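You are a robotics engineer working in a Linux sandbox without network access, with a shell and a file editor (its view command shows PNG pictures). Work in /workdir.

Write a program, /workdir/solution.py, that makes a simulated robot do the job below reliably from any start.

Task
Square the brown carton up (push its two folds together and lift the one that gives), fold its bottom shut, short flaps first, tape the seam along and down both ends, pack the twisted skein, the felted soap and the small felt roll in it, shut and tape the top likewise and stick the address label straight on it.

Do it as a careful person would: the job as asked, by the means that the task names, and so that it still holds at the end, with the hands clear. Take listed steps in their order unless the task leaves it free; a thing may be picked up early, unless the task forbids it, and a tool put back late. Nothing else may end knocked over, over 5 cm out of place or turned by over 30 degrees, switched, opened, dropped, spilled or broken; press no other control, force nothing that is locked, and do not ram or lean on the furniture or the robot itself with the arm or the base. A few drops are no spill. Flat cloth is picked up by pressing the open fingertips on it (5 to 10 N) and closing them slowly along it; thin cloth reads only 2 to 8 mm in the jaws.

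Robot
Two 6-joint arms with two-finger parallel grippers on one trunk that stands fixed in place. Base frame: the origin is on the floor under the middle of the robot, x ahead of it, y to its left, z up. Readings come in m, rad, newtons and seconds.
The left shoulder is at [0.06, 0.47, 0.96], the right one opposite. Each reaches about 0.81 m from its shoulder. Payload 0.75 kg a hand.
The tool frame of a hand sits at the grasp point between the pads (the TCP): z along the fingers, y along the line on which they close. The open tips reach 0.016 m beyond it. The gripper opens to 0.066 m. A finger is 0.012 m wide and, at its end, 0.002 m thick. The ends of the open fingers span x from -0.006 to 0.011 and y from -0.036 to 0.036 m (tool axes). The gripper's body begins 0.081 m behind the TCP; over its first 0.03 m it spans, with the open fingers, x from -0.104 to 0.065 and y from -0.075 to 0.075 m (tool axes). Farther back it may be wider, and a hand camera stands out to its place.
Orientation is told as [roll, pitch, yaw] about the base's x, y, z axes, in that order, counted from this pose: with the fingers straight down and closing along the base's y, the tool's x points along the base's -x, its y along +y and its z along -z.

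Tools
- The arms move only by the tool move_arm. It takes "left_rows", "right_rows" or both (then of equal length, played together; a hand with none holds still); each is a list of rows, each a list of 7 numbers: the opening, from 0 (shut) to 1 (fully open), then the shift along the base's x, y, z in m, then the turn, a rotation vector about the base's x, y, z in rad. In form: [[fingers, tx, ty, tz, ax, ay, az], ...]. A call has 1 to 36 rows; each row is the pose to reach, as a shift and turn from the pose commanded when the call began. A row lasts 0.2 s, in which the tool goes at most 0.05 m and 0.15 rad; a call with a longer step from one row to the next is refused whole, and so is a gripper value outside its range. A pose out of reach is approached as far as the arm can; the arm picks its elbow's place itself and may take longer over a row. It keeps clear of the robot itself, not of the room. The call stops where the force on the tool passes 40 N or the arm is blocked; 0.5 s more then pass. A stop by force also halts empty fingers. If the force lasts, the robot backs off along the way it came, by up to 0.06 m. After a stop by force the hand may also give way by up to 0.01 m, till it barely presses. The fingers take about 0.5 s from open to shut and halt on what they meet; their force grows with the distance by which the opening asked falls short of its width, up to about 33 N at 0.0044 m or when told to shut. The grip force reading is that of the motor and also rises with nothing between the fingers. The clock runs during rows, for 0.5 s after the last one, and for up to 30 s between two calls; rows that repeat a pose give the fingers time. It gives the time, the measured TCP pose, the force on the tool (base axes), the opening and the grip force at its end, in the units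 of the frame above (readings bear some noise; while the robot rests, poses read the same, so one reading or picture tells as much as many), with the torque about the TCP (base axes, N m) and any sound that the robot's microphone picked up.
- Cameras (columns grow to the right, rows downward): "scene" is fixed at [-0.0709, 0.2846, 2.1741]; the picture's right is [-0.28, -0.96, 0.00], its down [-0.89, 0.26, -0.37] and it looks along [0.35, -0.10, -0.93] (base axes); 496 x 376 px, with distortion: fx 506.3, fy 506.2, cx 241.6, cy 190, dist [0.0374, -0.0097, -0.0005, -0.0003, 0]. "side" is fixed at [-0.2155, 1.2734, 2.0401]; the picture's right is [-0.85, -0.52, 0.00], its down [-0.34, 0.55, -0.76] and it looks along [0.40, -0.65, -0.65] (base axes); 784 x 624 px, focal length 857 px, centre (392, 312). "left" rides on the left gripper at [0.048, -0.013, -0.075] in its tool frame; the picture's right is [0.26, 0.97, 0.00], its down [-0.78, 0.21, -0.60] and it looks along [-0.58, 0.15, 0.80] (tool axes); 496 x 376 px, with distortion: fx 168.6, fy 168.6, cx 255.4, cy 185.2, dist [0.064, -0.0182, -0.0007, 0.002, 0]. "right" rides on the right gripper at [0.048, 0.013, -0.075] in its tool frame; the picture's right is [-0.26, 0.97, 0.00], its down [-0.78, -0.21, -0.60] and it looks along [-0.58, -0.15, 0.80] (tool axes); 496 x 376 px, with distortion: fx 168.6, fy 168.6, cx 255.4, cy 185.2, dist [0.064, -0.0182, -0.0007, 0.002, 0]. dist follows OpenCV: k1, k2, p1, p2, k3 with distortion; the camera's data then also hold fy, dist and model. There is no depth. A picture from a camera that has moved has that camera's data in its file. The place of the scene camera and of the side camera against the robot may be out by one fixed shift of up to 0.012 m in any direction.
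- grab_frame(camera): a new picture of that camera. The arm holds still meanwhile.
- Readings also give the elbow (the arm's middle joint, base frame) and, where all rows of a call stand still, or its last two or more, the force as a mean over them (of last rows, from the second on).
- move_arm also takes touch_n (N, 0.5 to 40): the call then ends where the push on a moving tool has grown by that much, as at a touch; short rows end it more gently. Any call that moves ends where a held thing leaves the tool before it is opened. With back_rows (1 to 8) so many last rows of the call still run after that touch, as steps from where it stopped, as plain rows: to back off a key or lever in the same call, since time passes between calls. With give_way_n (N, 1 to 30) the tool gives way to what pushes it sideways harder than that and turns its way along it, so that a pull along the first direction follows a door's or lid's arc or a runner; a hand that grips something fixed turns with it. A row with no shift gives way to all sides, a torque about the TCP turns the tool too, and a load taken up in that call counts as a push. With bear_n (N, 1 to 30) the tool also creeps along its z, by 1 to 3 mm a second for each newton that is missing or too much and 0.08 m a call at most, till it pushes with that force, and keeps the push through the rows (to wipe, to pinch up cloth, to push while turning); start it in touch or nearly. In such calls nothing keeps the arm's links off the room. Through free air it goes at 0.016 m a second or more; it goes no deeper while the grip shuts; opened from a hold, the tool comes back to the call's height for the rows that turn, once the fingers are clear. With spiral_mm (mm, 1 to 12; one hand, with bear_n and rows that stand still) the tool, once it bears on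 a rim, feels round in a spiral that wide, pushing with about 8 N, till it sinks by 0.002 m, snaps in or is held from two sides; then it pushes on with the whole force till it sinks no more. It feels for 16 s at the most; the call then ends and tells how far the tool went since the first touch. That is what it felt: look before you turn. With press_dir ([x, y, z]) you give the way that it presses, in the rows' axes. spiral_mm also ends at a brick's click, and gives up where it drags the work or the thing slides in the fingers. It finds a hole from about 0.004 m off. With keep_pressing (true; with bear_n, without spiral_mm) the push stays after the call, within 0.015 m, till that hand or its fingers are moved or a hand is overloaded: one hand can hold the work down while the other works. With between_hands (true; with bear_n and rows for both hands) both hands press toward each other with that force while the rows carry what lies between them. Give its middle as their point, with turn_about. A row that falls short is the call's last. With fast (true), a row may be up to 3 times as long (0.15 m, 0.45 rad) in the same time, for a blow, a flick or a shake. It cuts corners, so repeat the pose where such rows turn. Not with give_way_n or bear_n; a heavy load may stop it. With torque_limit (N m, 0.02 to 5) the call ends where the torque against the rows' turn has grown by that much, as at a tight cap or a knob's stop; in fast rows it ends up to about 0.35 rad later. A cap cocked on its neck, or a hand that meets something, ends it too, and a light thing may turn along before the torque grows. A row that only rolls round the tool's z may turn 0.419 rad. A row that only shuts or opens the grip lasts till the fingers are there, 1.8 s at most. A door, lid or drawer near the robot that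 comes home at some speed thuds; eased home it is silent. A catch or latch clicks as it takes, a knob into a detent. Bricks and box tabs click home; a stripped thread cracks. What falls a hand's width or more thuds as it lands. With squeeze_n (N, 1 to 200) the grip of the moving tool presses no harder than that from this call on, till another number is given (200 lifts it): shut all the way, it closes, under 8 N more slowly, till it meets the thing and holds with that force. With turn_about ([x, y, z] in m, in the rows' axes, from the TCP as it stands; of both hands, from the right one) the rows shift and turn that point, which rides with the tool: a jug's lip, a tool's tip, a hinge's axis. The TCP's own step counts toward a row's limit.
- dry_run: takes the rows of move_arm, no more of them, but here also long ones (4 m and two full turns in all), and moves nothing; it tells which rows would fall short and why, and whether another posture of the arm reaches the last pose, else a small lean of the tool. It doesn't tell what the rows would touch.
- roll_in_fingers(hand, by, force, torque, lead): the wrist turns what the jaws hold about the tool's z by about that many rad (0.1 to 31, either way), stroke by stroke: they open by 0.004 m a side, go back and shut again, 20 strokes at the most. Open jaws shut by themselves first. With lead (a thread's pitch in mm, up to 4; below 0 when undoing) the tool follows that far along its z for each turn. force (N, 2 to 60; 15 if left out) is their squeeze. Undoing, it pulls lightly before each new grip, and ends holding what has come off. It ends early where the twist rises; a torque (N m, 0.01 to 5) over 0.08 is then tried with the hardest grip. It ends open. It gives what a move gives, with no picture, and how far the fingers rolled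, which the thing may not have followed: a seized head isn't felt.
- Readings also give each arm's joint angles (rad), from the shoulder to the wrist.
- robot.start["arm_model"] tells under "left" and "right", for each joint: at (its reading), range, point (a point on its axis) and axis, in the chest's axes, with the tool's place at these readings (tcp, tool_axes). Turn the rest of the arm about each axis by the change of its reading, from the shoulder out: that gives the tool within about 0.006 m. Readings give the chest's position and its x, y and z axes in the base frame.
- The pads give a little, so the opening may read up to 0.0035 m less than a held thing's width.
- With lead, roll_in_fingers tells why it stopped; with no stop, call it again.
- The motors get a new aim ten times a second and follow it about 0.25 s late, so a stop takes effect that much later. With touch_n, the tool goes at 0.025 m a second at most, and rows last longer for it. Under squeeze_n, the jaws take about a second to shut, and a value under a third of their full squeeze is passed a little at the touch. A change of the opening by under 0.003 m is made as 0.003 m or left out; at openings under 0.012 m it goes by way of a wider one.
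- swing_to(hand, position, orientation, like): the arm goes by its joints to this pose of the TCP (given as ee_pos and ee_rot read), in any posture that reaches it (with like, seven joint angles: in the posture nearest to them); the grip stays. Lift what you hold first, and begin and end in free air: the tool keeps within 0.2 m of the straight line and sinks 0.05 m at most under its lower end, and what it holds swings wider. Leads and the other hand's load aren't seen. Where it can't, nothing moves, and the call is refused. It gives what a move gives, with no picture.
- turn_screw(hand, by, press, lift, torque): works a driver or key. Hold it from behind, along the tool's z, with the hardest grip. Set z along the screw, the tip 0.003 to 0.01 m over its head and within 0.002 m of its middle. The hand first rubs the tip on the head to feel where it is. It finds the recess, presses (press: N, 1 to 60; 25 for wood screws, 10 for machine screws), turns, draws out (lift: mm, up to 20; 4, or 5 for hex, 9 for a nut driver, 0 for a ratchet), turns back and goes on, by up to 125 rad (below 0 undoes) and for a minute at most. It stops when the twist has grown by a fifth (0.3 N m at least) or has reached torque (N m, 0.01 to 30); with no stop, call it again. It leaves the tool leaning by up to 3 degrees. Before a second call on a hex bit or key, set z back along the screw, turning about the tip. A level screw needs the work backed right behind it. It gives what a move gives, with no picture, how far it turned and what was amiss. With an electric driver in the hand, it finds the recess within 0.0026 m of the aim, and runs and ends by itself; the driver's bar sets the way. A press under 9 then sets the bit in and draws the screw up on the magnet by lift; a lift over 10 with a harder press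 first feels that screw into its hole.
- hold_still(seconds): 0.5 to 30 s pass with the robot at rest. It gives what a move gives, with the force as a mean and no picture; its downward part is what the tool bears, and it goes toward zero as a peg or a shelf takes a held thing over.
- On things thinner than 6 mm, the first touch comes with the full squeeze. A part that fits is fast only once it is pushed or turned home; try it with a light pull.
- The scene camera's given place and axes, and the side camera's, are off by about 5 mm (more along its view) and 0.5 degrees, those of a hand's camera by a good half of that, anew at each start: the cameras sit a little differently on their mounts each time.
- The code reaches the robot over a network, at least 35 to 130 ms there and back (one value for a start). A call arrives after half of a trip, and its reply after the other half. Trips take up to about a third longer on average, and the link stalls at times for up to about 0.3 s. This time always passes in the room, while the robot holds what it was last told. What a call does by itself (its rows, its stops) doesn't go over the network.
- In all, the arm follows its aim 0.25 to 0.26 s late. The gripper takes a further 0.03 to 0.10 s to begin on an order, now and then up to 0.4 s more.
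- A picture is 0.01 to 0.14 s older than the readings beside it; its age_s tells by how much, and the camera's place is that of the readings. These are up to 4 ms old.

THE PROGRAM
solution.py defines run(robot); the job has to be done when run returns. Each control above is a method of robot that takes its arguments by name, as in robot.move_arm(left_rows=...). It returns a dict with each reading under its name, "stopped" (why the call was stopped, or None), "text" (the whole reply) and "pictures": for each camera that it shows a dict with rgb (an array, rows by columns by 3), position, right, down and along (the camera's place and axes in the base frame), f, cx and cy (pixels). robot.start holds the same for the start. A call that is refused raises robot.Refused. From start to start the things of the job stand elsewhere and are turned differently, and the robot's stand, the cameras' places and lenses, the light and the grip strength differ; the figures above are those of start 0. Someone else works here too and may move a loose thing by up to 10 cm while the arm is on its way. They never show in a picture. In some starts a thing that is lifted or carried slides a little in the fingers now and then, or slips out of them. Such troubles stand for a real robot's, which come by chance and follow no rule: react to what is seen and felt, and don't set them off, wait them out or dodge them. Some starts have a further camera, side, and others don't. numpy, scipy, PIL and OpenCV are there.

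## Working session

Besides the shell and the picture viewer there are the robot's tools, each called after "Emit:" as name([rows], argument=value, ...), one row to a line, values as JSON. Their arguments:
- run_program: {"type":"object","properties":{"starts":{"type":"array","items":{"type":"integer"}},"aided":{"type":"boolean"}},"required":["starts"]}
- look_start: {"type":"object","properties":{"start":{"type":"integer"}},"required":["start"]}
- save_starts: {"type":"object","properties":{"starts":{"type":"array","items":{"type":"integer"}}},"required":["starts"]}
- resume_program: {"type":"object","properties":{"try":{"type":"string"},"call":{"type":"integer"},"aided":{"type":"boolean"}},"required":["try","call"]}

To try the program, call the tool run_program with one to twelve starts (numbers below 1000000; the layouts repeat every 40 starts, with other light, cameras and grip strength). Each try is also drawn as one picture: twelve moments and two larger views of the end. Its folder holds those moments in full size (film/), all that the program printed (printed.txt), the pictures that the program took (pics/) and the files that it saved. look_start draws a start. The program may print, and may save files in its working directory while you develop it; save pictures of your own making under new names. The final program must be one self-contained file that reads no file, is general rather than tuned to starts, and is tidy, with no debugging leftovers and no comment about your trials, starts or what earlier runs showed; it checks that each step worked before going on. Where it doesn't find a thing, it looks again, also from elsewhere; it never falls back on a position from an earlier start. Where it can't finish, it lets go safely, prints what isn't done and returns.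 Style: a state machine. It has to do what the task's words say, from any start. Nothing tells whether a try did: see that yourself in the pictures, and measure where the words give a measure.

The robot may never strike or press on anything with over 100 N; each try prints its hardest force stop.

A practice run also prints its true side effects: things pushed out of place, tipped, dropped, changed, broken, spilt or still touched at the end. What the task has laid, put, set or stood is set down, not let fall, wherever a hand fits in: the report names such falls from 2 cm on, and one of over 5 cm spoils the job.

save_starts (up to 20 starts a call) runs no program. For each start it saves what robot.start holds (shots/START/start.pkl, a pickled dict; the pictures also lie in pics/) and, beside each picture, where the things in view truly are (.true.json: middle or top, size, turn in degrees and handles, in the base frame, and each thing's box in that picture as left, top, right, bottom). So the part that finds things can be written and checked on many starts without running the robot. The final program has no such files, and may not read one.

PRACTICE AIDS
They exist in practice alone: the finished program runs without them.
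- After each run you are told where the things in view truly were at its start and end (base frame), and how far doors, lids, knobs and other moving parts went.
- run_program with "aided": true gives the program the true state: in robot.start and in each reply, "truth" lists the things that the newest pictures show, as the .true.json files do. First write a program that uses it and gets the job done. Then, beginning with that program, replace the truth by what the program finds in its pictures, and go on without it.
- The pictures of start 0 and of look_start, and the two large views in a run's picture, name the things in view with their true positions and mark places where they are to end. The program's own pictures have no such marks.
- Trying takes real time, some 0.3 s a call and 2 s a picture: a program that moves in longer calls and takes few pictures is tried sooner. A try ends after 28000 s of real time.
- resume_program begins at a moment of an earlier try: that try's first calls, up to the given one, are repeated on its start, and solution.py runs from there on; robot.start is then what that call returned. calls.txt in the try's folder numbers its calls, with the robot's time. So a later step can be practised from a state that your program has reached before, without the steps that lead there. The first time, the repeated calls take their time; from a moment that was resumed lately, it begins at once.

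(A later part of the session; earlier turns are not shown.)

Emit:
run_program(starts=[233,239,240,244,245,247,248,253,254,266])

```text
start 233: the program ran to its end; ended at 992 s after 580 calls; force stops 0; side effects: none; picture: runs/186_start233/film.png
truly, at the start (base frame, m): brown carton middle [0.393, -0.018, 0.742], turned -67.0 degrees; twisted skein middle [0.303, 0.208, 0.758], turned -90.0 degrees; brown carton inside top [0.352, -0.035, 0.813], turned -67.0 degrees; felted soap middle [0.377, 0.339, 0.756], turned -104.0 degrees; small felt roll middle [0.436, 0.226, 0.759], turned -167.0 degrees; address label middle [0.371, -0.537, 0.815], turned -56.0 degrees; brown carton back bottom flap middle [0.367, -0.181, 0.751], turned to 0.0 degrees (shut 90.0, open 0.0); brown carton front bottom flap middle [0.313, -0.051, 0.742], turned to 0.0 degrees (shut 90.0, open 0.0); brown carton left bottom flap middle [0.303, -0.017, 0.748], turned to 0.0 degrees (shut 90.0, open 0.0); brown carton back wall middle [0.447, -0.147, 0.751], turned to 178.0 degrees (shut 90.0, open 0.0); brown carton left wall middle [0.38, 0.014, 0.748], turned to 2.0 degrees (shut 90.0, open 0.0); brown carton back top flap middle [0.526, -0.114, 0.751], turned to 0.0 degrees (shut 90.0, open 0.0); brown carton front top flap middle [0.473, 0.015, 0.742], turned to 0.0 degrees (shut 90.0, open 0.0); brown carton left top flap middle [0.456, 0.046, 0.748], turned to 0.0 degrees (shut 90.0, open 0.0); teal tape gun middle [0.446, -0.336, 0.769], turned 7.0 degrees; leaflet middle [0.616, 0.226, 0.887], turned -86.0 degrees
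truly, at the end (base frame, m): brown carton middle [0.354, -0.049, 0.792], turned 153.0 degrees; twisted skein middle [0.347, -0.016, 0.766], turned 157.0 degrees; brown carton inside top [0.387, 0.015, 0.748], turned 153.0 degrees; felted soap middle [0.385, 0.058, 0.762], turned -33.0 degrees; small felt roll middle [0.35, 0.026, 0.778], turned -25.0 degrees; address label middle [0.375, -0.004, 0.845], turned -118.0 degrees; brown carton right top flap middle [0.322, 0.049, 0.839], turned to 89.9 degrees (shut 90.0, open 0.0); brown carton front top flap middle [0.37, -0.017, 0.843], turned to 90.3 degrees (shut 90.0, open 0.0); brown carton back top flap middle [0.4, 0.049, 0.843], turned to 90.3 degrees (shut 90.0, open 0.0); brown carton left top flap middle [0.448, -0.017, 0.839], turned to 89.9 degrees (shut 90.0, open 0.0); brown carton right wall middle [0.29, 0.065, 0.792], turned to 88.4 degrees (shut 90.0, open 0.0); brown carton back wall middle [0.416, 0.081, 0.792], turned to 91.6 degrees (shut 90.0, open 0.0); brown carton left wall middle [0.481, -0.032, 0.792], turned to 88.4 degrees (shut 90.0, open 0.0); leaflet middle [0.616, 0.226, 0.887], turned -86.0 degrees; brown carton front bottom flap middle [0.37, -0.017, 0.742], turned to 90.0 degrees (shut 90.0, open 0.0); brown carton back bottom flap middle [0.4, 0.049, 0.742], turned to 90.0 degrees (shut 90.0, open 0.0)
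truly, parts that move: brown carton back bottom flap turns from 90 (shut) to 0 (open) degrees: 0 at the start, 0 to 90.4 on the way, 90 at the end; brown carton front bottom flap turns from 90 (shut) to 0 (open) degrees: 0 at the start, -5 to 90.5 on the way, 90 at the end; brown carton left bottom flap turns from 90 (shut) to 0 (open) degrees: 0 at the start, -1.7 to 104.8 on the way, 89.7 at the end; brown carton back wall turns from 90 (shut) to 0 (open) degrees: 178 at the start, 45 to 178 on the way, 91.6 at the end; brown carton left wall turns from 90 (shut) to 0 (open) degrees: 2 at the start, 2 to 135 on the way, 88.4 at the end; brown carton back top flap turns from 90 (shut) to 0 (open) degrees: 0 at the start, -35.9 to 90.3 on the way, 90.3 at the end; brown carton front top flap turns from 90 (shut) to 0 (open) degrees: 0 at the start, -39.3 to 90.4 on the way, 90.3 at the end; brown carton left top flap turns from 90 (shut) to 0 (open) degrees: 0 at the start, -0.9 to 157.3 on the way, 89.9 at the end

start 239: the program ran to its end; ended at 1089 s after 609 calls; force stops 0; side effects: none; picture: runs/186_start239/film.png
truly, at the start (base frame, m): brown carton middle [0.406, 0.053, 0.742], turned -56.0 degrees; twisted skein middle [0.296, 0.317, 0.758], turned -104.0 degrees; brown carton inside top [0.368, 0.028, 0.813], turned -56.0 degrees; felted soap middle [0.416, 0.236, 0.756], turned -125.0 degrees; small felt roll middle [0.421, 0.444, 0.759], turned 57.0 degrees; address label middle [0.359, -0.468, 0.815], turned -77.0 degrees; brown carton front bottom flap middle [0.334, 0.005, 0.742], turned to 0.0 degrees (shut 90.0, open 0.0); brown carton left bottom flap middle [0.317, 0.036, 0.748], turned to 0.0 degrees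 (shut 90.0, open 0.0); brown carton back bottom flap middle [0.411, -0.112, 0.751], turned to 0.0 degrees (shut 90.0, open 0.0); brown carton left wall middle [0.386, 0.082, 0.748], turned to 2.0 degrees (shut 90.0, open 0.0); brown carton back wall middle [0.483, -0.064, 0.751], turned to 178.0 degrees (shut 90.0, open 0.0); brown carton right bottom flap middle [0.433, -0.139, 0.744], turned to -0.0 degrees (shut 90.0, open 0.0); brown carton left top flap middle [0.455, 0.128, 0.748], turned to 0.0 degrees (shut 90.0, open 0.0); brown carton front top flap middle [0.478, 0.1, 0.742], turned to 0.0 degrees (shut 90.0, open 0.0); brown carton back top flap middle [0.555, -0.016, 0.751], turned to 0.0 degrees (shut 90.0, open 0.0); leaflet middle [0.63, 0.286, 0.887], turned -88.0 degrees
truly, at the end (base frame, m): brown carton middle [0.318, -0.035, 0.861], turned -25.0 degrees; twisted skein middle [0.296, 0.317, 0.758], turned -104.0 degrees; brown carton inside top [0.348, 0.03, 0.906], turned -25.0 degrees; felted soap middle [0.412, 0.285, 0.756], turned -157.0 degrees; small felt roll middle [0.421, 0.444, 0.759], turned 57.0 degrees; address label middle [0.359, -0.468, 0.815], turned -77.0 degrees; brown carton front bottom flap middle [0.33, -0.009, 0.934], turned to 52.7 degrees (shut 90.0, open 0.0); brown carton left bottom flap middle [0.286, 0.058, 0.909], turned to 88.6 degrees (shut 90.0, open 0.0); brown carton back bottom flap middle [0.373, 0.066, 0.933], turned to 53.2 degrees (shut 90.0, open 0.0); brown carton right bottom flap middle [0.416, 0.0, 0.908], turned to 91.0 degrees (shut 90.0, open 0.0); brown carton left wall middle [0.255, 0.075, 0.861], turned to 87.3 degrees (shut 90.0, open 0.0); brown carton back wall middle [0.385, 0.092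, 0.861], turned to 92.7 degrees (shut 90.0, open 0.0); brown carton left top flap middle [0.254, 0.075, 0.779], turned to -1.1 degrees (shut 90.0, open 0.0); brown carton front top flap middle [0.319, -0.031, 0.775], turned to 5.7 degrees (shut 90.0, open 0.0); brown carton back top flap middle [0.385, 0.091, 0.775], turned to 1.7 degrees (shut 90.0, open 0.0); teal tape gun middle [0.61, -0.291, 0.789], turned 110.0 degrees
truly, parts that move: brown carton front bottom flap turns from 90 (shut) to 0 (open) degrees: 0 at the start, -4.4 to 90.6 on the way, 52.7 at the end; brown carton left bottom flap turns from 90 (shut) to 0 (open) degrees: 0 at the start, -1.8 to 105.3 on the way, 88.6 at the end; brown carton back bottom flap turns from 90 (shut) to 0 (open) degrees: 0 at the start, -0.7 to 90.4 on the way, 53.2 at the end; brown carton left wall turns from 90 (shut) to 0 (open) degrees: 2 at the start, 2 to 135 on the way, 87.3 at the end; brown carton back wall turns from 90 (shut) to 0 (open) degrees: 178 at the start, 45 to 178 on the way, 92.7 at the end; brown carton right bottom flap turns from 90 (shut) to 0 (open) degrees: -0 at the start, -0 to 163.1 on the way, 91 at the end; brown carton left top flap turns from 90 (shut) to 0 (open) degrees: 0 at the start, -1.2 to 0 on the way, -1.1 at the end; brown carton front top flap turns from 90 (shut) to 0 (open) degrees: 0 at the start, 0 to 18.8 on the way, 5.7 at the end
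tape: stopped in row 14 (right hand): the held thing left the tool; the commanded pose is now the measured one
lay_gun: the standing gun is not to be seen
lay_gun: the standing gun is not to be seen
lay_gun: the standing gun is not to be seen
lay_gun: the standing gun is not to be seen
take_gun: the gun is not to be seen
take_gun: the gun is not to be seen
take_gun: the gun is not to be seen
take_gun: the gun is not to be seen
take_gun: the gun is not to be seen
take_gun: the gun is not to be seen
take_gun: the gun is not to be seen
take_gun: the gun is not to be seen
Not done: shut and tape its bottom, pack the skein, pack the soap, pack the roll, shut and tape its top, stick the label on straight

start 240: the program ran to its end; ended at 944 s after 555 calls; force stops 0; side effects: none; picture: runs/186_start240/film.png
truly, at the start (base frame, m): brown carton middle [0.495, 0.122, 0.742], turned -85.0 degrees; twisted skein middle [0.518, 0.536, 0.758], turned 175.0 degrees; brown carton inside top [0.451, 0.119, 0.813], turned -85.0 degrees; felted soap middle [0.387, 0.399, 0.756], turned 102.0 degrees; small felt roll middle [0.474, 0.335, 0.759], turned -74.0 degrees; address label middle [0.499, -0.385, 0.815], turned -81.0 degrees; brown carton back bottom flap middle [0.421, -0.024, 0.751], turned to 0.0 degrees (shut 90.0, open 0.0); brown carton back wall middle [0.507, -0.017, 0.751], turned to 178.0 degrees (shut 90.0, open 0.0); brown carton front bottom flap middle [0.409, 0.115, 0.742], turned to 0.0 degrees (shut 90.0, open 0.0); brown carton left bottom flap middle [0.41, 0.15, 0.748], turned to 0.0 degrees (shut 90.0, open 0.0); brown carton left wall middle [0.492, 0.157, 0.748], turned to 2.0 degrees (shut 90.0, open 0.0);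 leaflet middle [0.709, 0.42, 0.887], turned -88.0 degrees; brown carton back top flap middle [0.593, -0.01, 0.751], turned to 0.0 degrees (shut 90.0, open 0.0); brown carton right top flap middle [0.592, -0.045, 0.744], turned to -0.0 degrees (shut 90.0, open 0.0); teal tape gun middle [0.531, -0.195, 0.769], turned -3.0 degrees; brown carton left top flap middle [0.574, 0.164, 0.748], turned to 0.0 degrees (shut 90.0, open 0.0)
truly, at the end (base frame, m): brown carton middle [0.385, -0.067, 0.792], turned 151.0 degrees; twisted skein middle [0.374, -0.028, 0.766], turned 151.0 degrees; brown carton inside top [0.42, -0.005, 0.748], turned 151.0 degrees; felted soap middle [0.412, 0.036, 0.762], turned 151.0 degrees; small felt roll middle [0.383, 0.008, 0.79], turned -27.0 degrees; address label middle [0.402, -0.016, 0.845], turned -120.0 degrees; brown carton front top flap middle [0.402, -0.036, 0.843], turned to 90.3 degrees (shut 90.0, open 0.0); brown carton right top flap middle [0.356, 0.033, 0.839], turned to 90.0 degrees (shut 90.0, open 0.0); brown carton back top flap middle [0.432, 0.03, 0.843], turned to 90.3 degrees (shut 90.0, open 0.0); brown carton left top flap middle [0.479, -0.039, 0.839], turned to 90.9 degrees (shut 90.0, open 0.0); brown carton right wall middle [0.324, 0.049, 0.792], turned to 87.2 degrees (shut 90.0, open 0.0); brown carton back wall middle [0.449, 0.061, 0.792], turned to 92.8 degrees (shut 90.0, open 0.0); brown carton left wall middle [0.511, -0.055, 0.792], turned to 87.2 degrees (shut 90.0, open 0.0); teal tape gun middle [0.533, -0.203, 0.769], turned -2.0 degrees; brown carton front bottom flap middle [0.402, -0.036, 0.742], turned to 90.0 degrees (shut 90.0, open 0.0); brown carton back bottom flap middle [0.432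, 0.03, 0.742], turned to 90.0 degrees (shut 90.0, open 0.0)
truly, parts that move: brown carton back bottom flap turns from 90 (shut) to 0 (open) degrees: 0 at the start, 0 to 90.4 on the way, 90 at the end; brown carton back wall turns from 90 (shut) to 0 (open) degrees: 178 at the start, 45 to 178 on the way, 92.8 at the end; brown carton front bottom flap turns from 90 (shut) to 0 (open) degrees: 0 at the start, -4.8 to 90.5 on the way, 90 at the end; brown carton left bottom flap turns from 90 (shut) to 0 (open) degrees: 0 at the start, -2.6 to 105.2 on the way, 89.7 at the end; brown carton left wall turns from 90 (shut) to 0 (open) degrees: 2 at the start, 2 to 135 on the way, 87.2 at the end; brown carton back top flap turns from 90 (shut) to 0 (open) degrees: 0 at the start, -36.3 to 90.4 on the way, 90.3 at the end; brown carton right top flap turns from 90 (shut) to 0 (open) degrees: -0 at the start, -2.4 to 104.1 on the way, 90 at the end; brown carton left top flap turns from 90 (shut) to 0 (open) degrees: 0 at the start, -2.1 to 163.8 on the way, 90.9 at the end

start 244: the program ran to its end; ended at 925 s after 544 calls; force stops 0; side effects: none; picture: runs/186_start244/film.png
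truly, at the start (base frame, m): brown carton middle [0.415, 0.21, 0.742], turned -90.0 degrees; twisted skein middle [0.376, 0.577, 0.758], turned -174.0 degrees; brown carton inside top [0.37, 0.21, 0.813], turned -90.0 degrees; felted soap middle [0.362, 0.468, 0.756], turned -18.0 degrees; small felt roll middle [0.534, 0.409, 0.759], turned 97.0 degrees; address label middle [0.445, -0.31, 0.815], turned -90.0 degrees; brown carton back bottom flap middle [0.329, 0.07, 0.751], turned to 0.0 degrees (shut 90.0, open 0.0); brown carton back wall middle [0.415, 0.07, 0.751], turned to 178.0 degrees (shut 90.0, open 0.0); brown carton front bottom flap middle [0.329, 0.21, 0.742], turned to 0.0 degrees (shut 90.0, open 0.0); brown carton back top flap middle [0.501, 0.07, 0.751], turned to 0.0 degrees (shut 90.0, open 0.0); teal tape gun middle [0.439, -0.143, 0.769], turned 6.0 degrees; brown carton left bottom flap middle [0.333, 0.245, 0.748], turned to 0.0 degrees (shut 90.0, open 0.0); brown carton left wall middle [0.415, 0.245, 0.748], turned to 2.0 degrees (shut 90.0, open 0.0); brown carton front top flap middle [0.501, 0.21, 0.742], turned to 0.0 degrees (shut 90.0, open 0.0); brown carton left top flap middle [0.497, 0.245, 0.748], turned to 0.0 degrees (shut 90.0, open 0.0); leaflet middle [0.634, 0.42, 0.887], turned -90.0 degrees
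truly, at the end (base frame, m): brown carton middle [0.359, -0.009, 0.792], turned 155.0 degrees; twisted skein middle [0.348, 0.026, 0.766], turned 158.0 degrees; brown carton inside top [0.389, 0.056, 0.748], turned 155.0 degrees; felted soap middle [0.377, 0.095, 0.762], turned 153.0 degrees; small felt roll middle [0.352, 0.064, 0.789], turned 157.0 degrees; address label middle [0.375, 0.035, 0.845], turned -117.0 degrees; brown carton front top flap middle [0.374, 0.023, 0.843], turned to 90.3 degrees (shut 90.0, open 0.0); brown carton right top flap middle [0.322, 0.089, 0.839], turned to 90.0 degrees (shut 90.0, open 0.0); brown carton back top flap middle [0.399, 0.091, 0.843], turned to 90.3 degrees (shut 90.0, open 0.0); brown carton left top flap middle [0.45, 0.025, 0.839], turned to 90.0 degrees (shut 90.0, open 0.0); brown carton back wall middle [0.414, 0.123, 0.792], turned to 92.8 degrees (shut 90.0, open 0.0); brown carton right wall middle [0.289, 0.103, 0.792], turned to 87.2 degrees (shut 90.0, open 0.0); teal tape gun middle [0.443, -0.153, 0.769], turned 7.0 degrees; brown carton left wall middle [0.483, 0.012, 0.792], turned to 87.2 degrees (shut 90.0, open 0.0); brown carton front bottom flap middle [0.374, 0.023, 0.742], turned to 90.0 degrees (shut 90.0, open 0.0); brown carton back bottom flap middle [0.399, 0.091, 0.742], turned to 90.0 degrees (shut 90.0, open 0.0)
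truly, parts that move: brown carton back bottom flap turns from 90 (shut) to 0 (open) degrees: 0 at the start, 0 to 90.4 on the way, 90 at the end; brown carton back wall turns from 90 (shut) to 0 (open) degrees: 178 at the start, 45 to 178 on the way, 92.8 at the end; brown carton front bottom flap turns from 90 (shut) to 0 (open) degrees: 0 at the start, -4.7 to 90.5 on the way, 90 at the end; brown carton back top flap turns from 90 (shut) to 0 (open) degrees: 0 at the start, -36.3 to 90.3 on the way, 90.3 at the end; brown carton left bottom flap turns from 90 (shut) to 0 (open) degrees: 0 at the start, -1.9 to 105.9 on the way, 89.7 at the end; brown carton left wall turns from 90 (shut) to 0 (open) degrees: 2 at the start, 2 to 135 on the way, 87.2 at the end; brown carton front top flap turns from 90 (shut) to 0 (open) degrees: 0 at the start, -38.7 to 90.4 on the way, 90.3 at the end; brown carton left top flap turns from 90 (shut) to 0 (open) degrees: 0 at the start, -1.7 to 159.4 on the way, 90 at the end

start 245: the program ran to its end; ended at 915 s after 537 calls; force stops 0; side effects: none; picture: runs/186_start245/film.png
truly, at the start (base frame, m): brown carton middle [0.422, 0.247, 0.742], turned -72.0 degrees; twisted skein middle [0.352, 0.605, 0.758], turned 81.0 degrees; brown carton inside top [0.379, 0.233, 0.813], turned -72.0 degrees; felted soap middle [0.432, 0.432, 0.756], turned -76.0 degrees; small felt roll middle [0.483, 0.611, 0.759], turned 141.0 degrees; address label middle [0.499, -0.306, 0.815], turned -103.0 degrees; brown carton back bottom flap middle [0.383, 0.088, 0.751], turned to 0.0 degrees (shut 90.0, open 0.0); brown carton back wall middle [0.465, 0.114, 0.751], turned to 178.0 degrees (shut 90.0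, open 0.0); brown carton front bottom flap middle [0.34, 0.221, 0.742], turned to 0.0 degrees (shut 90.0, open 0.0); brown carton left bottom flap middle [0.332, 0.255, 0.748], turned to 0.0 degrees (shut 90.0, open 0.0); leaflet middle [0.638, 0.353, 0.887], turned -85.0 degrees; brown carton left wall middle [0.411, 0.281, 0.748], turned to 2.0 degrees (shut 90.0, open 0.0); brown carton back top flap middle [0.547, 0.141, 0.751], turned to 0.0 degrees (shut 90.0, open 0.0); teal tape gun middle [0.539, -0.127, 0.769], turned 11.0 degrees; brown carton left top flap middle [0.489, 0.306, 0.748], turned to 0.0 degrees (shut 90.0, open 0.0); brown carton front top flap middle [0.504, 0.274, 0.742], turned to 0.0 degrees (shut 90.0, open 0.0)
truly, at the end (base frame, m): brown carton middle [0.354, -0.019, 0.792], turned 153.0 degrees; twisted skein middle [0.341, 0.016, 0.766], turned 156.0 degrees; brown carton inside top [0.386, 0.045, 0.748], turned 153.0 degrees; felted soap middle [0.378, 0.085, 0.762], turned -28.0 degrees; small felt roll middle [0.35, 0.052, 0.785], turned 156.0 degrees; address label middle [0.365, 0.028, 0.845], turned -117.0 degrees; brown carton right top flap middle [0.321, 0.08, 0.839], turned to 90.0 degrees (shut 90.0, open 0.0); brown carton front top flap middle [0.37, 0.013, 0.843], turned to 90.3 degrees (shut 90.0, open 0.0); brown carton back top flap middle [0.397, 0.08, 0.843], turned to 90.3 degrees (shut 90.0, open 0.0); brown carton left top flap middle [0.446, 0.013, 0.838], turned to 92.0 degrees (shut 90.0, open 0.0); brown carton back wall middle [0.413, 0.112, 0.792], turned to 92.7 degrees (shut 90.0, open 0.0); brown carton right wall middle [0.288, 0.095, 0.792], turned to 87.3 degrees (shut 90.0, open 0.0); brown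 carton left wall middle [0.479, -0.002, 0.792], turned to 87.3 degrees (shut 90.0, open 0.0); brown carton front bottom flap middle [0.37, 0.013, 0.742], turned to 90.0 degrees (shut 90.0, open 0.0); brown carton back bottom flap middle [0.397, 0.08, 0.742], turned to 90.0 degrees (shut 90.0, open 0.0); brown carton left bottom flap middle [0.446, 0.013, 0.745], turned to 89.7 degrees (shut 90.0, open 0.0)
truly, parts that move: brown carton back bottom flap turns from 90 (shut) to 0 (open) degrees: 0 at the start, 0 to 90.4 on the way, 90 at the end; brown carton back wall turns from 90 (shut) to 0 (open) degrees: 178 at the start, 45 to 178 on the way, 92.7 at the end; brown carton front bottom flap turns from 90 (shut) to 0 (open) degrees: 0 at the start, -4.6 to 90.7 on the way, 90 at the end; brown carton left bottom flap turns from 90 (shut) to 0 (open) degrees: 0 at the start, -2 to 105.5 on the way, 89.7 at the end; brown carton left wall turns from 90 (shut) to 0 (open) degrees: 2 at the start, 2 to 135 on the way, 87.3 at the end; brown carton back top flap turns from 90 (shut) to 0 (open) degrees: 0 at the start, -37 to 90.4 on the way, 90.3 at the end; brown carton left top flap turns from 90 (shut) to 0 (open) degrees: 0 at the start, -2.7 to 162.7 on the way, 92 at the end; brown carton front top flap turns from 90 (shut) to 0 (open) degrees: 0 at the start, -39.4 to 90.4 on the way, 90.3 at the end

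start 247: the program ran to its end; ended at 966 s after 558 calls; force stops 0; side effects: none; picture: runs/186_start247/film.png
truly, at the start (base frame, m): brown carton middle [0.365, 0.09, 0.742], turned -71.0 degrees; twisted skein middle [0.337, 0.307, 0.758], turned -175.0 degrees; brown carton inside top [0.323, 0.076, 0.813], turned -71.0 degrees; felted soap middle [0.495, 0.262, 0.756], turned 169.0 degrees; small felt roll middle [0.389, 0.438, 0.759], turned -119.0 degrees; address label middle [0.535, -0.46, 0.815], turned -86.0 degrees; brown carton back bottom flap middle [0.329, -0.07, 0.751], turned to 0.0 degrees (shut 90.0, open 0.0); brown carton back wall middle [0.411, -0.042, 0.751], turned to 178.0 degrees (shut 90.0, open 0.0); brown carton back top flap middle [0.492, -0.013, 0.751], turned to 0.0 degrees (shut 90.0, open 0.0); brown carton front bottom flap middle [0.283, 0.062, 0.742], turned to 0.0 degrees (shut 90.0, open 0.0); brown carton left bottom flap middle [0.276, 0.097, 0.748], turned to 0.0 degrees (shut 90.0, open 0.0); brown carton left top flap middle [0.431, 0.151, 0.748], turned to 0.0 degrees (shut 90.0, open 0.0); brown carton left wall middle [0.354, 0.124, 0.748], turned to 2.0 degrees (shut 90.0, open 0.0); teal tape gun middle [0.422, -0.276, 0.769], turned -4.0 degrees; leaflet middle [0.634, 0.27, 0.887], turned -90.0 degrees; brown carton front top flap middle [0.447, 0.119, 0.742], turned to 0.0 degrees (shut 90.0, open 0.0)
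truly, at the end (base frame, m): brown carton middle [0.363, -0.053, 0.792], turned 153.0 degrees; twisted skein middle [0.351, -0.012, 0.766], turned -26.0 degrees; brown carton inside top [0.396, 0.011, 0.748], turned 153.0 degrees; felted soap middle [0.39, 0.052, 0.762], turned -27.0 degrees; small felt roll middle [0.361, 0.023, 0.79], turned -25.0 degrees; address label middle [0.382, -0.005, 0.845], turned -118.0 degrees; brown carton front top flap middle [0.38, -0.021, 0.843], turned to 90.3 degrees (shut 90.0, open 0.0); brown carton right top flap middle [0.331, 0.046, 0.839], turned to 89.9 degrees (shut 90.0, open 0.0); brown carton back top flap middle [0.408, 0.046, 0.843], turned to 90.3 degrees (shut 90.0, open 0.0); brown carton left top flap middle [0.457, -0.021, 0.839], turned to 90.0 degrees (shut 90.0, open 0.0); brown carton right wall middle [0.299, 0.061, 0.792], turned to 87.9 degrees (shut 90.0, open 0.0); brown carton back wall middle [0.425, 0.077, 0.792], turned to 92.1 degrees (shut 90.0, open 0.0); teal tape gun middle [0.422, -0.279, 0.769], turned -4.0 degrees; brown carton left wall middle [0.489, -0.036, 0.792], turned to 87.9 degrees (shut 90.0, open 0.0); brown carton front bottom flap middle [0.38, -0.021, 0.742], turned to 90.0 degrees (shut 90.0, open 0.0); brown carton back bottom flap middle [0.408, 0.046, 0.742], turned to 90.0 degrees (shut 90.0, open 0.0)
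truly, parts that move: brown carton back bottom flap turns from 90 (shut) to 0 (open) degrees: 0 at the start, 0 to 90.4 on the way, 90 at the end; brown carton back wall turns from 90 (shut) to 0 (open) degrees: 178 at the start, 45 to 178 on the way, 92.1 at the end; brown carton back top flap turns from 90 (shut) to 0 (open) degrees: 0 at the start, -36.6 to 90.3 on the way, 90.3 at the end; brown carton front bottom flap turns from 90 (shut) to 0 (open) degrees: 0 at the start, -4.6 to 90.7 on the way, 90 at the end; brown carton left bottom flap turns from 90 (shut) to 0 (open) degrees: 0 at the start, -1.8 to 106.1 on the way, 89.7 at the end; brown carton left top flap turns from 90 (shut) to 0 (open) degrees: 0 at the start, -1.4 to 160.2 on the way, 90 at the end; brown carton left wall turns from 90 (shut) to 0 (open) degrees: 2 at the start, 2 to 135 on the way, 87.9 at the end; brown carton front top flap turns from 90 (shut) to 0 (open) degrees: 0 at the start, -37 to 90.4 on the way, 90.3 at the end
put_gun: stopped in row 6 (right hand): the held thing left the tool; the commanded pose is now the measured one

start 248: the program ran to its end; ended at 953 s after 552 calls; force stops 0; side effects: none; picture: runs/186_start248/film.png
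truly, at the start (base frame, m): brown carton middle [0.46, 0.125, 0.742], turned -87.0 degrees; twisted skein middle [0.377, 0.327, 0.758], turned 96.0 degrees; brown carton inside top [0.415, 0.122, 0.813], turned -87.0 degrees; felted soap middle [0.474, 0.333, 0.756], turned -94.0 degrees; small felt roll middle [0.497, 0.465, 0.759], turned -143.0 degrees; address label middle [0.563, -0.436, 0.815], turned -72.0 degrees; brown carton back bottom flap middle [0.382, -0.02, 0.751], turned to 0.0 degrees (shut 90.0, open 0.0); brown carton left bottom flap middle [0.375, 0.155, 0.748], turned to 0.0 degrees (shut 90.0, open 0.0); brown carton left wall middle [0.458, 0.16, 0.748], turned to 2.0 degrees (shut 90.0, open 0.0); brown carton back wall middle [0.468, -0.015, 0.751], turned to 178.0 degrees (shut 90.0, open 0.0); brown carton front bottom flap middle [0.374, 0.12, 0.742], turned to 0.0 degrees (shut 90.0, open 0.0); leaflet middle [0.718, 0.324, 0.887], turned -89.0 degrees; brown carton left top flap middle [0.54, 0.165, 0.748], turned to 0.0 degrees (shut 90.0, open 0.0); brown carton back top flap middle [0.554, -0.01, 0.751], turned to 0.0 degrees (shut 90.0, open 0.0); brown carton front top flap middle [0.546, 0.13, 0.742], turned to 0.0 degrees (shut 90.0, open 0.0)
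truly, at the end (base frame, m): brown carton middle [0.385, -0.059, 0.792], turned 150.0 degrees; twisted skein middle [0.371, -0.024, 0.766], turned 152.0 degrees; brown carton inside top [0.421, 0.003, 0.748], turned 150.0 degrees; felted soap middle [0.412, 0.045, 0.762], turned -32.0 degrees; small felt roll middle [0.382, 0.012, 0.784], turned -28.0 degrees; address label middle [0.409, -0.021, 0.845], turned 59.0 degrees; brown carton right top flap middle [0.358, 0.042, 0.839], turned to 90.0 degrees (shut 90.0, open 0.0); brown carton front top flap middle [0.403, -0.028, 0.843], turned to 90.3 degrees (shut 90.0, open 0.0); brown carton back top flap middle [0.434, 0.038, 0.843], turned to 90.3 degrees (shut 90.0, open 0.0); brown carton left top flap middle [0.479, -0.032, 0.839], turned to 91.0 degrees (shut 90.0, open 0.0); brown carton right wall middle [0.326, 0.059, 0.792], turned to 87.2 degrees (shut 90.0, open 0.0); brown carton back wall middle [0.452, 0.068, 0.792], turned to 92.8 degrees (shut 90.0, open 0.0); brown carton left wall middle [0.511, -0.049, 0.792], turned to 87.2 degrees (shut 90.0, open 0.0); brown carton front bottom flap middle [0.403, -0.028, 0.742], turned to 90.0 degrees (shut 90.0, open 0.0); teal tape gun middle [0.515, -0.276, 0.769], turned 5.0 degrees; brown carton back bottom flap middle [0.434, 0.038, 0.742], turned to 90.0 degrees (shut 90.0, open 0.0)
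truly, parts that move: brown carton back bottom flap turns from 90 (shut) to 0 (open) degrees: 0 at the start, 0 to 90.4 on the way, 90 at the end; brown carton left bottom flap turns from 90 (shut) to 0 (open) degrees: 0 at the start, -2.4 to 103.4 on the way, 89.7 at the end; brown carton left wall turns from 90 (shut) to 0 (open) degrees: 2 at the start, 2 to 135 on the way, 87.2 at the end; brown carton back wall turns from 90 (shut) to 0 (open) degrees: 178 at the start, 45 to 178 on the way, 92.8 at the end; brown carton front bottom flap turns from 90 (shut) to 0 (open) degrees: 0 at the start, -4.7 to 90.7 on the way, 90 at the end; brown carton left top flap turns from 90 (shut) to 0 (open) degrees: 0 at the start, -2 to 162.9 on the way, 91 at the end; brown carton back top flap turns from 90 (shut) to 0 (open) degrees: 0 at the start, -36.4 to 90.4 on the way, 90.3 at the end; brown carton front top flap turns from 90 (shut) to 0 (open) degrees: 0 at the start, -37.4 to 90.4 on the way, 90.3 at the end

start 253: the program ran to its end; ended at 951 s after 545 calls; force stops 0; side effects: none; picture: runs/186_start253/film.png
truly, at the start (base frame, m): brown carton middle [0.443, 0.173, 0.742], turned -70.0 degrees; twisted skein middle [0.484, 0.596, 0.758], turned 59.0 degrees; brown carton inside top [0.401, 0.158, 0.813], turned -70.0 degrees; felted soap middle [0.47, 0.378, 0.756], turned 27.0 degrees; small felt roll middle [0.594, 0.383, 0.759], turned -94.0 degrees; address label middle [0.596, -0.326, 0.815], turned -115.0 degrees; brown carton back bottom flap middle [0.411, 0.012, 0.751], turned to 0.0 degrees (shut 90.0, open 0.0); brown carton front bottom flap middle [0.362, 0.143, 0.742], turned to 0.0 degrees (shut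 90.0, open 0.0); brown carton left bottom flap middle [0.353, 0.177, 0.748], turned to 0.0 degrees (shut 90.0, open 0.0); brown carton back wall middle [0.492, 0.042, 0.751], turned to 178.0 degrees (shut 90.0, open 0.0); brown carton left wall middle [0.431, 0.206, 0.748], turned to 2.0 degrees (shut 90.0, open 0.0); brown carton left top flap middle [0.508, 0.235, 0.748], turned to 0.0 degrees (shut 90.0, open 0.0); brown carton front top flap middle [0.524, 0.203, 0.742], turned to 0.0 degrees (shut 90.0, open 0.0); brown carton back top flap middle [0.573, 0.072, 0.751], turned to 0.0 degrees (shut 90.0, open 0.0); leaflet middle [0.717, 0.388, 0.887], turned -86.0 degrees; teal tape gun middle [0.591, -0.128, 0.769], turned 9.0 degrees
truly, at the end (base frame, m): brown carton middle [0.38, -0.01, 0.792], turned 150.0 degrees; twisted skein middle [0.367, 0.024, 0.766], turned 151.0 degrees; brown carton inside top [0.416, 0.052, 0.748], turned 150.0 degrees; felted soap middle [0.409, 0.093, 0.762], turned 148.0 degrees; small felt roll middle [0.377, 0.061, 0.783], turned -29.0 degrees; address label middle [0.395, 0.035, 0.845], turned -121.0 degrees; brown carton front top flap middle [0.398, 0.021, 0.843], turned to 90.3 degrees (shut 90.0, open 0.0); brown carton right top flap middle [0.352, 0.091, 0.839], turned to 90.0 degrees (shut 90.0, open 0.0); brown carton back top flap middle [0.429, 0.087, 0.843], turned to 90.3 degrees (shut 90.0, open 0.0); brown carton left top flap middle [0.474, 0.017, 0.839], turned to 90.4 degrees (shut 90.0, open 0.0); brown carton right wall middle [0.321, 0.107, 0.792], turned to 87.3 degrees (shut 90.0, open 0.0); brown carton back wall middle [0.446, 0.118, 0.792], turned to 92.7 degrees (shut 90.0, open 0.0); brown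 carton left wall middle [0.506, 0.001, 0.792], turned to 87.3 degrees (shut 90.0, open 0.0); brown carton front bottom flap middle [0.398, 0.021, 0.742], turned to 90.0 degrees (shut 90.0, open 0.0); brown carton back bottom flap middle [0.429, 0.087, 0.742], turned to 90.0 degrees (shut 90.0, open 0.0); brown carton left bottom flap middle [0.474, 0.017, 0.745], turned to 89.7 degrees (shut 90.0, open 0.0)
truly, parts that move: brown carton back bottom flap turns from 90 (shut) to 0 (open) degrees: 0 at the start, 0 to 90.4 on the way, 90 at the end; brown carton front bottom flap turns from 90 (shut) to 0 (open) degrees: 0 at the start, -4.5 to 90.7 on the way, 90 at the end; brown carton left bottom flap turns from 90 (shut) to 0 (open) degrees: 0 at the start, -1.9 to 106.4 on the way, 89.7 at the end; brown carton back wall turns from 90 (shut) to 0 (open) degrees: 178 at the start, 45 to 178 on the way, 92.7 at the end; brown carton left wall turns from 90 (shut) to 0 (open) degrees: 2 at the start, 2 to 135 on the way, 87.3 at the end; brown carton left top flap turns from 90 (shut) to 0 (open) degrees: 0 at the start, -2.8 to 160.3 on the way, 90.4 at the end; brown carton front top flap turns from 90 (shut) to 0 (open) degrees: 0 at the start, -40.5 to 90.4 on the way, 90.3 at the end; brown carton back top flap turns from 90 (shut) to 0 (open) degrees: 0 at the start, -35.4 to 90.4 on the way, 90.3 at the end

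start 254: the program ran to its end; ended at 946 s after 556 calls; force stops 0; side effects: none; picture: runs/186_start254/film.png
truly, at the start (base frame, m): brown carton middle [0.465, 0.21, 0.742], turned -90.0 degrees; twisted skein middle [0.327, 0.544, 0.758], turned 99.0 degrees; brown carton inside top [0.42, 0.21, 0.813], turned -90.0 degrees; felted soap middle [0.476, 0.488, 0.756], turned 35.0 degrees; small felt roll middle [0.584, 0.46, 0.759], turned 84.0 degrees; address label middle [0.495, -0.31, 0.815], turned -90.0 degrees; brown carton back bottom flap middle [0.379, 0.07, 0.751], turned to 0.0 degrees (shut 90.0, open 0.0); brown carton back wall middle [0.465, 0.07, 0.751], turned to 178.0 degrees (shut 90.0, open 0.0); brown carton front bottom flap middle [0.379, 0.21, 0.742], turned to 0.0 degrees (shut 90.0, open 0.0); brown carton left bottom flap middle [0.383, 0.245, 0.748], turned to 0.0 degrees (shut 90.0, open 0.0); teal tape gun middle [0.489, -0.144, 0.769], turned 6.0 degrees; brown carton back top flap middle [0.551, 0.07, 0.751], turned to 0.0 degrees (shut 90.0, open 0.0); brown carton left wall middle [0.465, 0.245, 0.748], turned to 2.0 degrees (shut 90.0, open 0.0); brown carton left top flap middle [0.547, 0.245, 0.748], turned to 0.0 degrees (shut 90.0, open 0.0); brown carton front top flap middle [0.551, 0.21, 0.742], turned to 0.0 degrees (shut 90.0, open 0.0); leaflet middle [0.684, 0.42, 0.887], turned -90.0 degrees
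truly, at the end (base frame, m): brown carton middle [0.357, -0.017, 0.792], turned 153.0 degrees; twisted skein middle [0.344, 0.018, 0.766], turned 156.0 degrees; brown carton inside top [0.389, 0.047, 0.748], turned 153.0 degrees; felted soap middle [0.385, 0.084, 0.762], turned 152.0 degrees; small felt roll middle [0.353, 0.056, 0.788], turned -24.0 degrees; address label middle [0.37, 0.031, 0.845], turned -117.0 degrees; brown carton front top flap middle [0.373, 0.015, 0.843], turned to 90.3 degrees (shut 90.0, open 0.0); brown carton right top flap middle [0.324, 0.082, 0.839], turned to 90.0 degrees (shut 90.0, open 0.0); brown carton back top flap middle [0.4, 0.082, 0.843], turned to 90.3 degrees (shut 90.0, open 0.0); brown carton left top flap middle [0.449, 0.015, 0.839], turned to 90.3 degrees (shut 90.0, open 0.0); brown carton right wall middle [0.291, 0.097, 0.792], turned to 87.2 degrees (shut 90.0, open 0.0); brown carton back wall middle [0.416, 0.114, 0.792], turned to 92.8 degrees (shut 90.0, open 0.0); brown carton left wall middle [0.482, 0.0, 0.792], turned to 87.2 degrees (shut 90.0, open 0.0); teal tape gun middle [0.489, -0.155, 0.769], turned 9.0 degrees; brown carton front bottom flap middle [0.373, 0.015, 0.742], turned to 90.0 degrees (shut 90.0, open 0.0); brown carton back bottom flap middle [0.4, 0.082, 0.742], turned to 90.0 degrees (shut 90.0, open 0.0)
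truly, parts that move: brown carton back bottom flap turns from 90 (shut) to 0 (open) degrees: 0 at the start, 0 to 90.4 on the way, 90 at the end; brown carton back wall turns from 90 (shut) to 0 (open) degrees: 178 at the start, 45 to 178 on the way, 92.8 at the end; brown carton front bottom flap turns from 90 (shut) to 0 (open) degrees: 0 at the start, -4.4 to 90.7 on the way, 90 at the end; brown carton left bottom flap turns from 90 (shut) to 0 (open) degrees: 0 at the start, -1.8 to 104.5 on the way, 89.7 at the end; brown carton back top flap turns from 90 (shut) to 0 (open) degrees: 0 at the start, -36.4 to 90.4 on the way, 90.3 at the end; brown carton left wall turns from 90 (shut) to 0 (open) degrees: 2 at the start, 2 to 135 on the way, 87.2 at the end; brown carton left top flap turns from 90 (shut) to 0 (open) degrees: 0 at the start, -2.1 to 161.5 on the way, 90.3 at the end; brown carton front top flap turns from 90 (shut) to 0 (open) degrees: 0 at the start, -38.2 to 90.4 on the way, 90.3 at the end

start 266: the program ran to its end; ended at 1067 s after 636 calls; force stops 3, the hardest at 40 N; side effects: none; picture: runs/186_start266/film.png
truly, at the start (base frame, m): brown carton middle [0.5, 0.197, 0.742], turned -87.0 degrees; twisted skein middle [0.528, 0.482, 0.758], turned 81.0 degrees; brown carton inside top [0.455, 0.195, 0.813], turned -87.0 degrees; felted soap middle [0.633, 0.456, 0.756], turned -113.0 degrees; small felt roll middle [0.55, 0.367, 0.759], turned 1.0 degrees; address label middle [0.498, -0.323, 0.815], turned -75.0 degrees; brown carton left bottom flap middle [0.416, 0.228, 0.748], turned to 0.0 degrees (shut 90.0, open 0.0); brown carton back bottom flap middle [0.421, 0.053, 0.751], turned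 to 0.0 degrees (shut 90.0, open 0.0); brown carton front bottom flap middle [0.414, 0.193, 0.742], turned to 0.0 degrees (shut 90.0, open 0.0); brown carton left wall middle [0.498, 0.232, 0.748], turned to 2.0 degrees (shut 90.0, open 0.0); brown carton back wall middle [0.507, 0.058, 0.751], turned to 178.0 degrees (shut 90.0, open 0.0); brown carton left top flap middle [0.58, 0.236, 0.748], turned to 0.0 degrees (shut 90.0, open 0.0); brown carton front top flap middle [0.586, 0.202, 0.742], turned to 0.0 degrees (shut 90.0, open 0.0); brown carton back top flap middle [0.593, 0.062, 0.751], turned to 0.0 degrees (shut 90.0, open 0.0)
truly, at the end (base frame, m): brown carton middle [0.438, -0.027, 0.792], turned 148.0 degrees; twisted skein middle [0.429, 0.013, 0.766], turned 147.0 degrees; felted soap middle [0.472, 0.074, 0.762], turned 146.0 degrees; small felt roll middle [0.44, 0.049, 0.79], turned -31.0 degrees; address label middle [0.465, 0.021, 0.845], turned -123.0 degrees; brown carton right top flap middle [0.414, 0.075, 0.839], turned to 89.9 degrees (shut 90.0, open 0.0); brown carton front top flap middle [0.457, 0.003, 0.843], turned to 90.2 degrees (shut 90.0, open 0.0); brown carton back top flap middle [0.49, 0.068, 0.843], turned to 90.3 degrees (shut 90.0, open 0.0); brown carton left top flap middle [0.533, -0.004, 0.839], turned to 89.9 degrees (shut 90.0, open 0.0); brown carton right wall middle [0.383, 0.092, 0.792], turned to 87.2 degrees (shut 90.0, open 0.0); brown carton back wall middle [0.509, 0.098, 0.792], turned to 92.8 degrees (shut 90.0, open 0.0); brown carton left wall middle [0.564, -0.021, 0.792], turned to 87.2 degrees (shut 90.0, open 0.0); label feeder middle [0.523, -0.317, 0.777], turned -75.0 degrees; brown carton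 front bottom flap middle [0.457, 0.003, 0.742], turned to 90.0 degrees (shut 90.0, open 0.0); brown carton back bottom flap middle [0.49, 0.068, 0.742], turned to 90.0 degrees (shut 90.0, open 0.0); brown carton left bottom flap middle [0.533, -0.004, 0.745], turned to 89.7 degrees (shut 90.0, open 0.0)
truly, parts that move: brown carton left bottom flap turns from 90 (shut) to 0 (open) degrees: 0 at the start, -2.1 to 104.9 on the way, 89.7 at the end; brown carton back bottom flap turns from 90 (shut) to 0 (open) degrees: 0 at the start, -0.6 to 90.4 on the way, 90 at the end; brown carton front bottom flap turns from 90 (shut) to 0 (open) degrees: 0 at the start, -4.5 to 90.7 on the way, 90 at the end; brown carton left wall turns from 90 (shut) to 0 (open) degrees: 2 at the start, 2 to 135 on the way, 87.2 at the end; brown carton back wall turns from 90 (shut) to 0 (open) degrees: 178 at the start, 45 to 178 on the way, 92.8 at the end; brown carton left top flap turns from 90 (shut) to 0 (open) degrees: 0 at the start, -2.5 to 157.7 on the way, 89.9 at the end; brown carton front top flap turns from 90 (shut) to 0 (open) degrees: 0 at the start, -36.4 to 90.4 on the way, 90.2 at the end; brown carton back top flap turns from 90 (shut) to 0 (open) degrees: 0 at the start, -39.6 to 90.4 on the way, 90.3 at the end
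take_gun: the fingers have no room at the tape gun
```

```bash
cd /workdir; cmp solution.py tmp/final_180.py && echo same; ls runs | tail -12; cat dev/endwalls.py; wc -l solution.py dev/src/*.py
```

```text
same
184_start221
185_start221
186_start233
186_start239
186_start240
186_start244
186_start245
186_start247
186_start248
186_start253
186_start254
186_start266
import sys,glob,json,re,numpy as np,cv2
rows=[]
for run in sys.argv[2:]:
    P={int(re.findall(r'(\d+)_',f.split('/')[-1])[0]):f for f in glob.glob(f'runs/{run}/pics/*.json') if not f.split('/')[-1].startswith('000')}
    found=[]
    for n in sorted(P):
        if n>60 and 'left' in P[n] and 'right' in P.get(n+1,''):
            l,r=json.load(open(P[n])),json.load(open(P[n+1]))
            d=np.subtract(r['position'],l['position']); az=np.degrees(np.arctan2(d[1],d[0]))
            if abs(d[2])<0.03 and 0.95<l['position'][2]<1.135 and az>-72 and np.linalg.norm(d)>0.33: found.append(n)
    print(run,found)
    assert found[-1]-found[0]>150; pick=[found[0],found[-1]]
    tiles=[]
    for tag,n in zip(('bottom','top'),pick):
        for k in (0,1):
            im=cv2.imread(P[n+k][:-4]+'png')[10:190,130:370]; im=cv2.resize(cv2.rotate(im,cv2.ROTATE_180),(360,270),interpolation=cv2.INTER_CUBIC)
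            cv2.putText(im,f'{run[-3:]} {tag} {("near","far")[k]}',(4,18),0,0.6,(0,255,255),2); tiles.append(im)
    rows.append(np.hstack(tiles))
cv2.imwrite(sys.argv[1],np.vstack(rows))
  2316 solution.py
   560 dev/src/a_base.py
   572 dev/src/b_eyes.py
  1178 dev/src/c_job.py
     6 dev/src/d_run.py
    16 dev/src/t1.py
    23 dev/src/x1.py
    17 dev/src/x2.py
     9 dev/src/x3.py
   192 dev/src/z_dbg.py
  4889 total
```

```bash
cd /workdir; cat runs/186_start239/printed.txt | tail -30; ls runs/186_start239; ls runs/186_start239/pics | tail -30; tail -40 runs/186_start239/calls.txt | cut -c1-260
```

```text
tape: stopped in row 14 (right hand): the held thing left the tool; the commanded pose is now the measured one
lay_gun: the standing gun is not to be seen
lay_gun: the standing gun is not to be seen
lay_gun: the standing gun is not to be seen
lay_gun: the standing gun is not to be seen
take_gun: the gun is not to be seen
take_gun: the gun is not to be seen
take_gun: the gun is not to be seen
take_gun: the gun is not to be seen
take_gun: the gun is not to be seen
take_gun: the gun is not to be seen
take_gun: the gun is not to be seen
take_gun: the gun is not to be seen
Not done: shut and tape its bottom, pack the skein, pack the soap, pack the roll, shut and tape its top, stick the label on straight
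calls.txt
film
film.png
pics
printed.txt
solution.py
601_scene.json
601_scene.png
605_left.json
605_left.png
606_right.json
606_right.png
607_scene.json
607_scene.png
612_left.json
612_left.png
613_right.json
613_right.png
614_scene.json
614_scene.png
616_right.json
616_right.png
617_scene.json
617_scene.png
620_right.json
620_right.png
621_scene.json
621_scene.png
623_right.json
623_right.png
624_scene.json
624_scene.png
626_right.json
626_right.png
627_scene.json
627_scene.png
570 1011.9 s move_arm
571 1013.3 s move_arm
572 1015.7 s move_arm
573 1023.7 s move_arm
574 1024.8 s move_arm
575 1024.9 s grab_frame
576 1025.0 s grab_frame
577 1025.1 s grab_frame
578 1029.0 s move_arm
579 1029.8 s move_arm
580 1032.8 s move_arm
581 1032.9 s grab_frame
582 1033.1 s grab_frame
583 1033.2 s grab_frame
584 1037.5 s move_arm
585 1040.6 s move_arm
586 1044.2 s move_arm
587 1048.2 s move_arm
588 1048.3 s grab_frame
589 1048.5 s grab_frame
590 1048.6 s grab_frame
591 1056.3 s move_arm
592 1056.4 s grab_frame
593 1056.5 s grab_frame
594 1064.8 s move_arm
595 1066.8 s move_arm
596 1066.9 s grab_frame
597 1067.0 s grab_frame
598 1072.8 s move_arm
599 1072.9 s grab_frame
600 1073.0 s grab_frame
601 1076.6 s move_arm
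602 1076.7 s grab_frame
603 1076.8 s grab_frame
604 1078.6 s move_arm
605 1080.2 s move_arm
606 1082.8 s move_arm
607 1085.4 s move_arm
608 1086.8 s move_arm
609 1089.2 s move_arm
```

```bash
cd /workdir; sed -i 's/pick=\[found\[0\],found\[-1\]\]/pick=[found[0],[f for f in found if f-found[0]>150][0]]/' dev/endwalls.py; python3 dev/endwalls.py tmp/ew1.png 186_start233 186_start240 186_start244 186_start245 186_start247; python3 dev/endwalls.py tmp/ew2.png 186_start248 186_start253 186_start254 186_start266
```

```text
186_start233 [260, 553, 556]
186_start240 [253, 532, 535]
186_start244 [232, 522, 525]
186_start245 [238, 516, 519]
186_start247 [226, 531, 534]
186_start248 [239, 523, 526, 556]
186_start253 [237, 522, 525]
186_start254 [238, 539, 542]
186_start266 [271, 616, 619]
```

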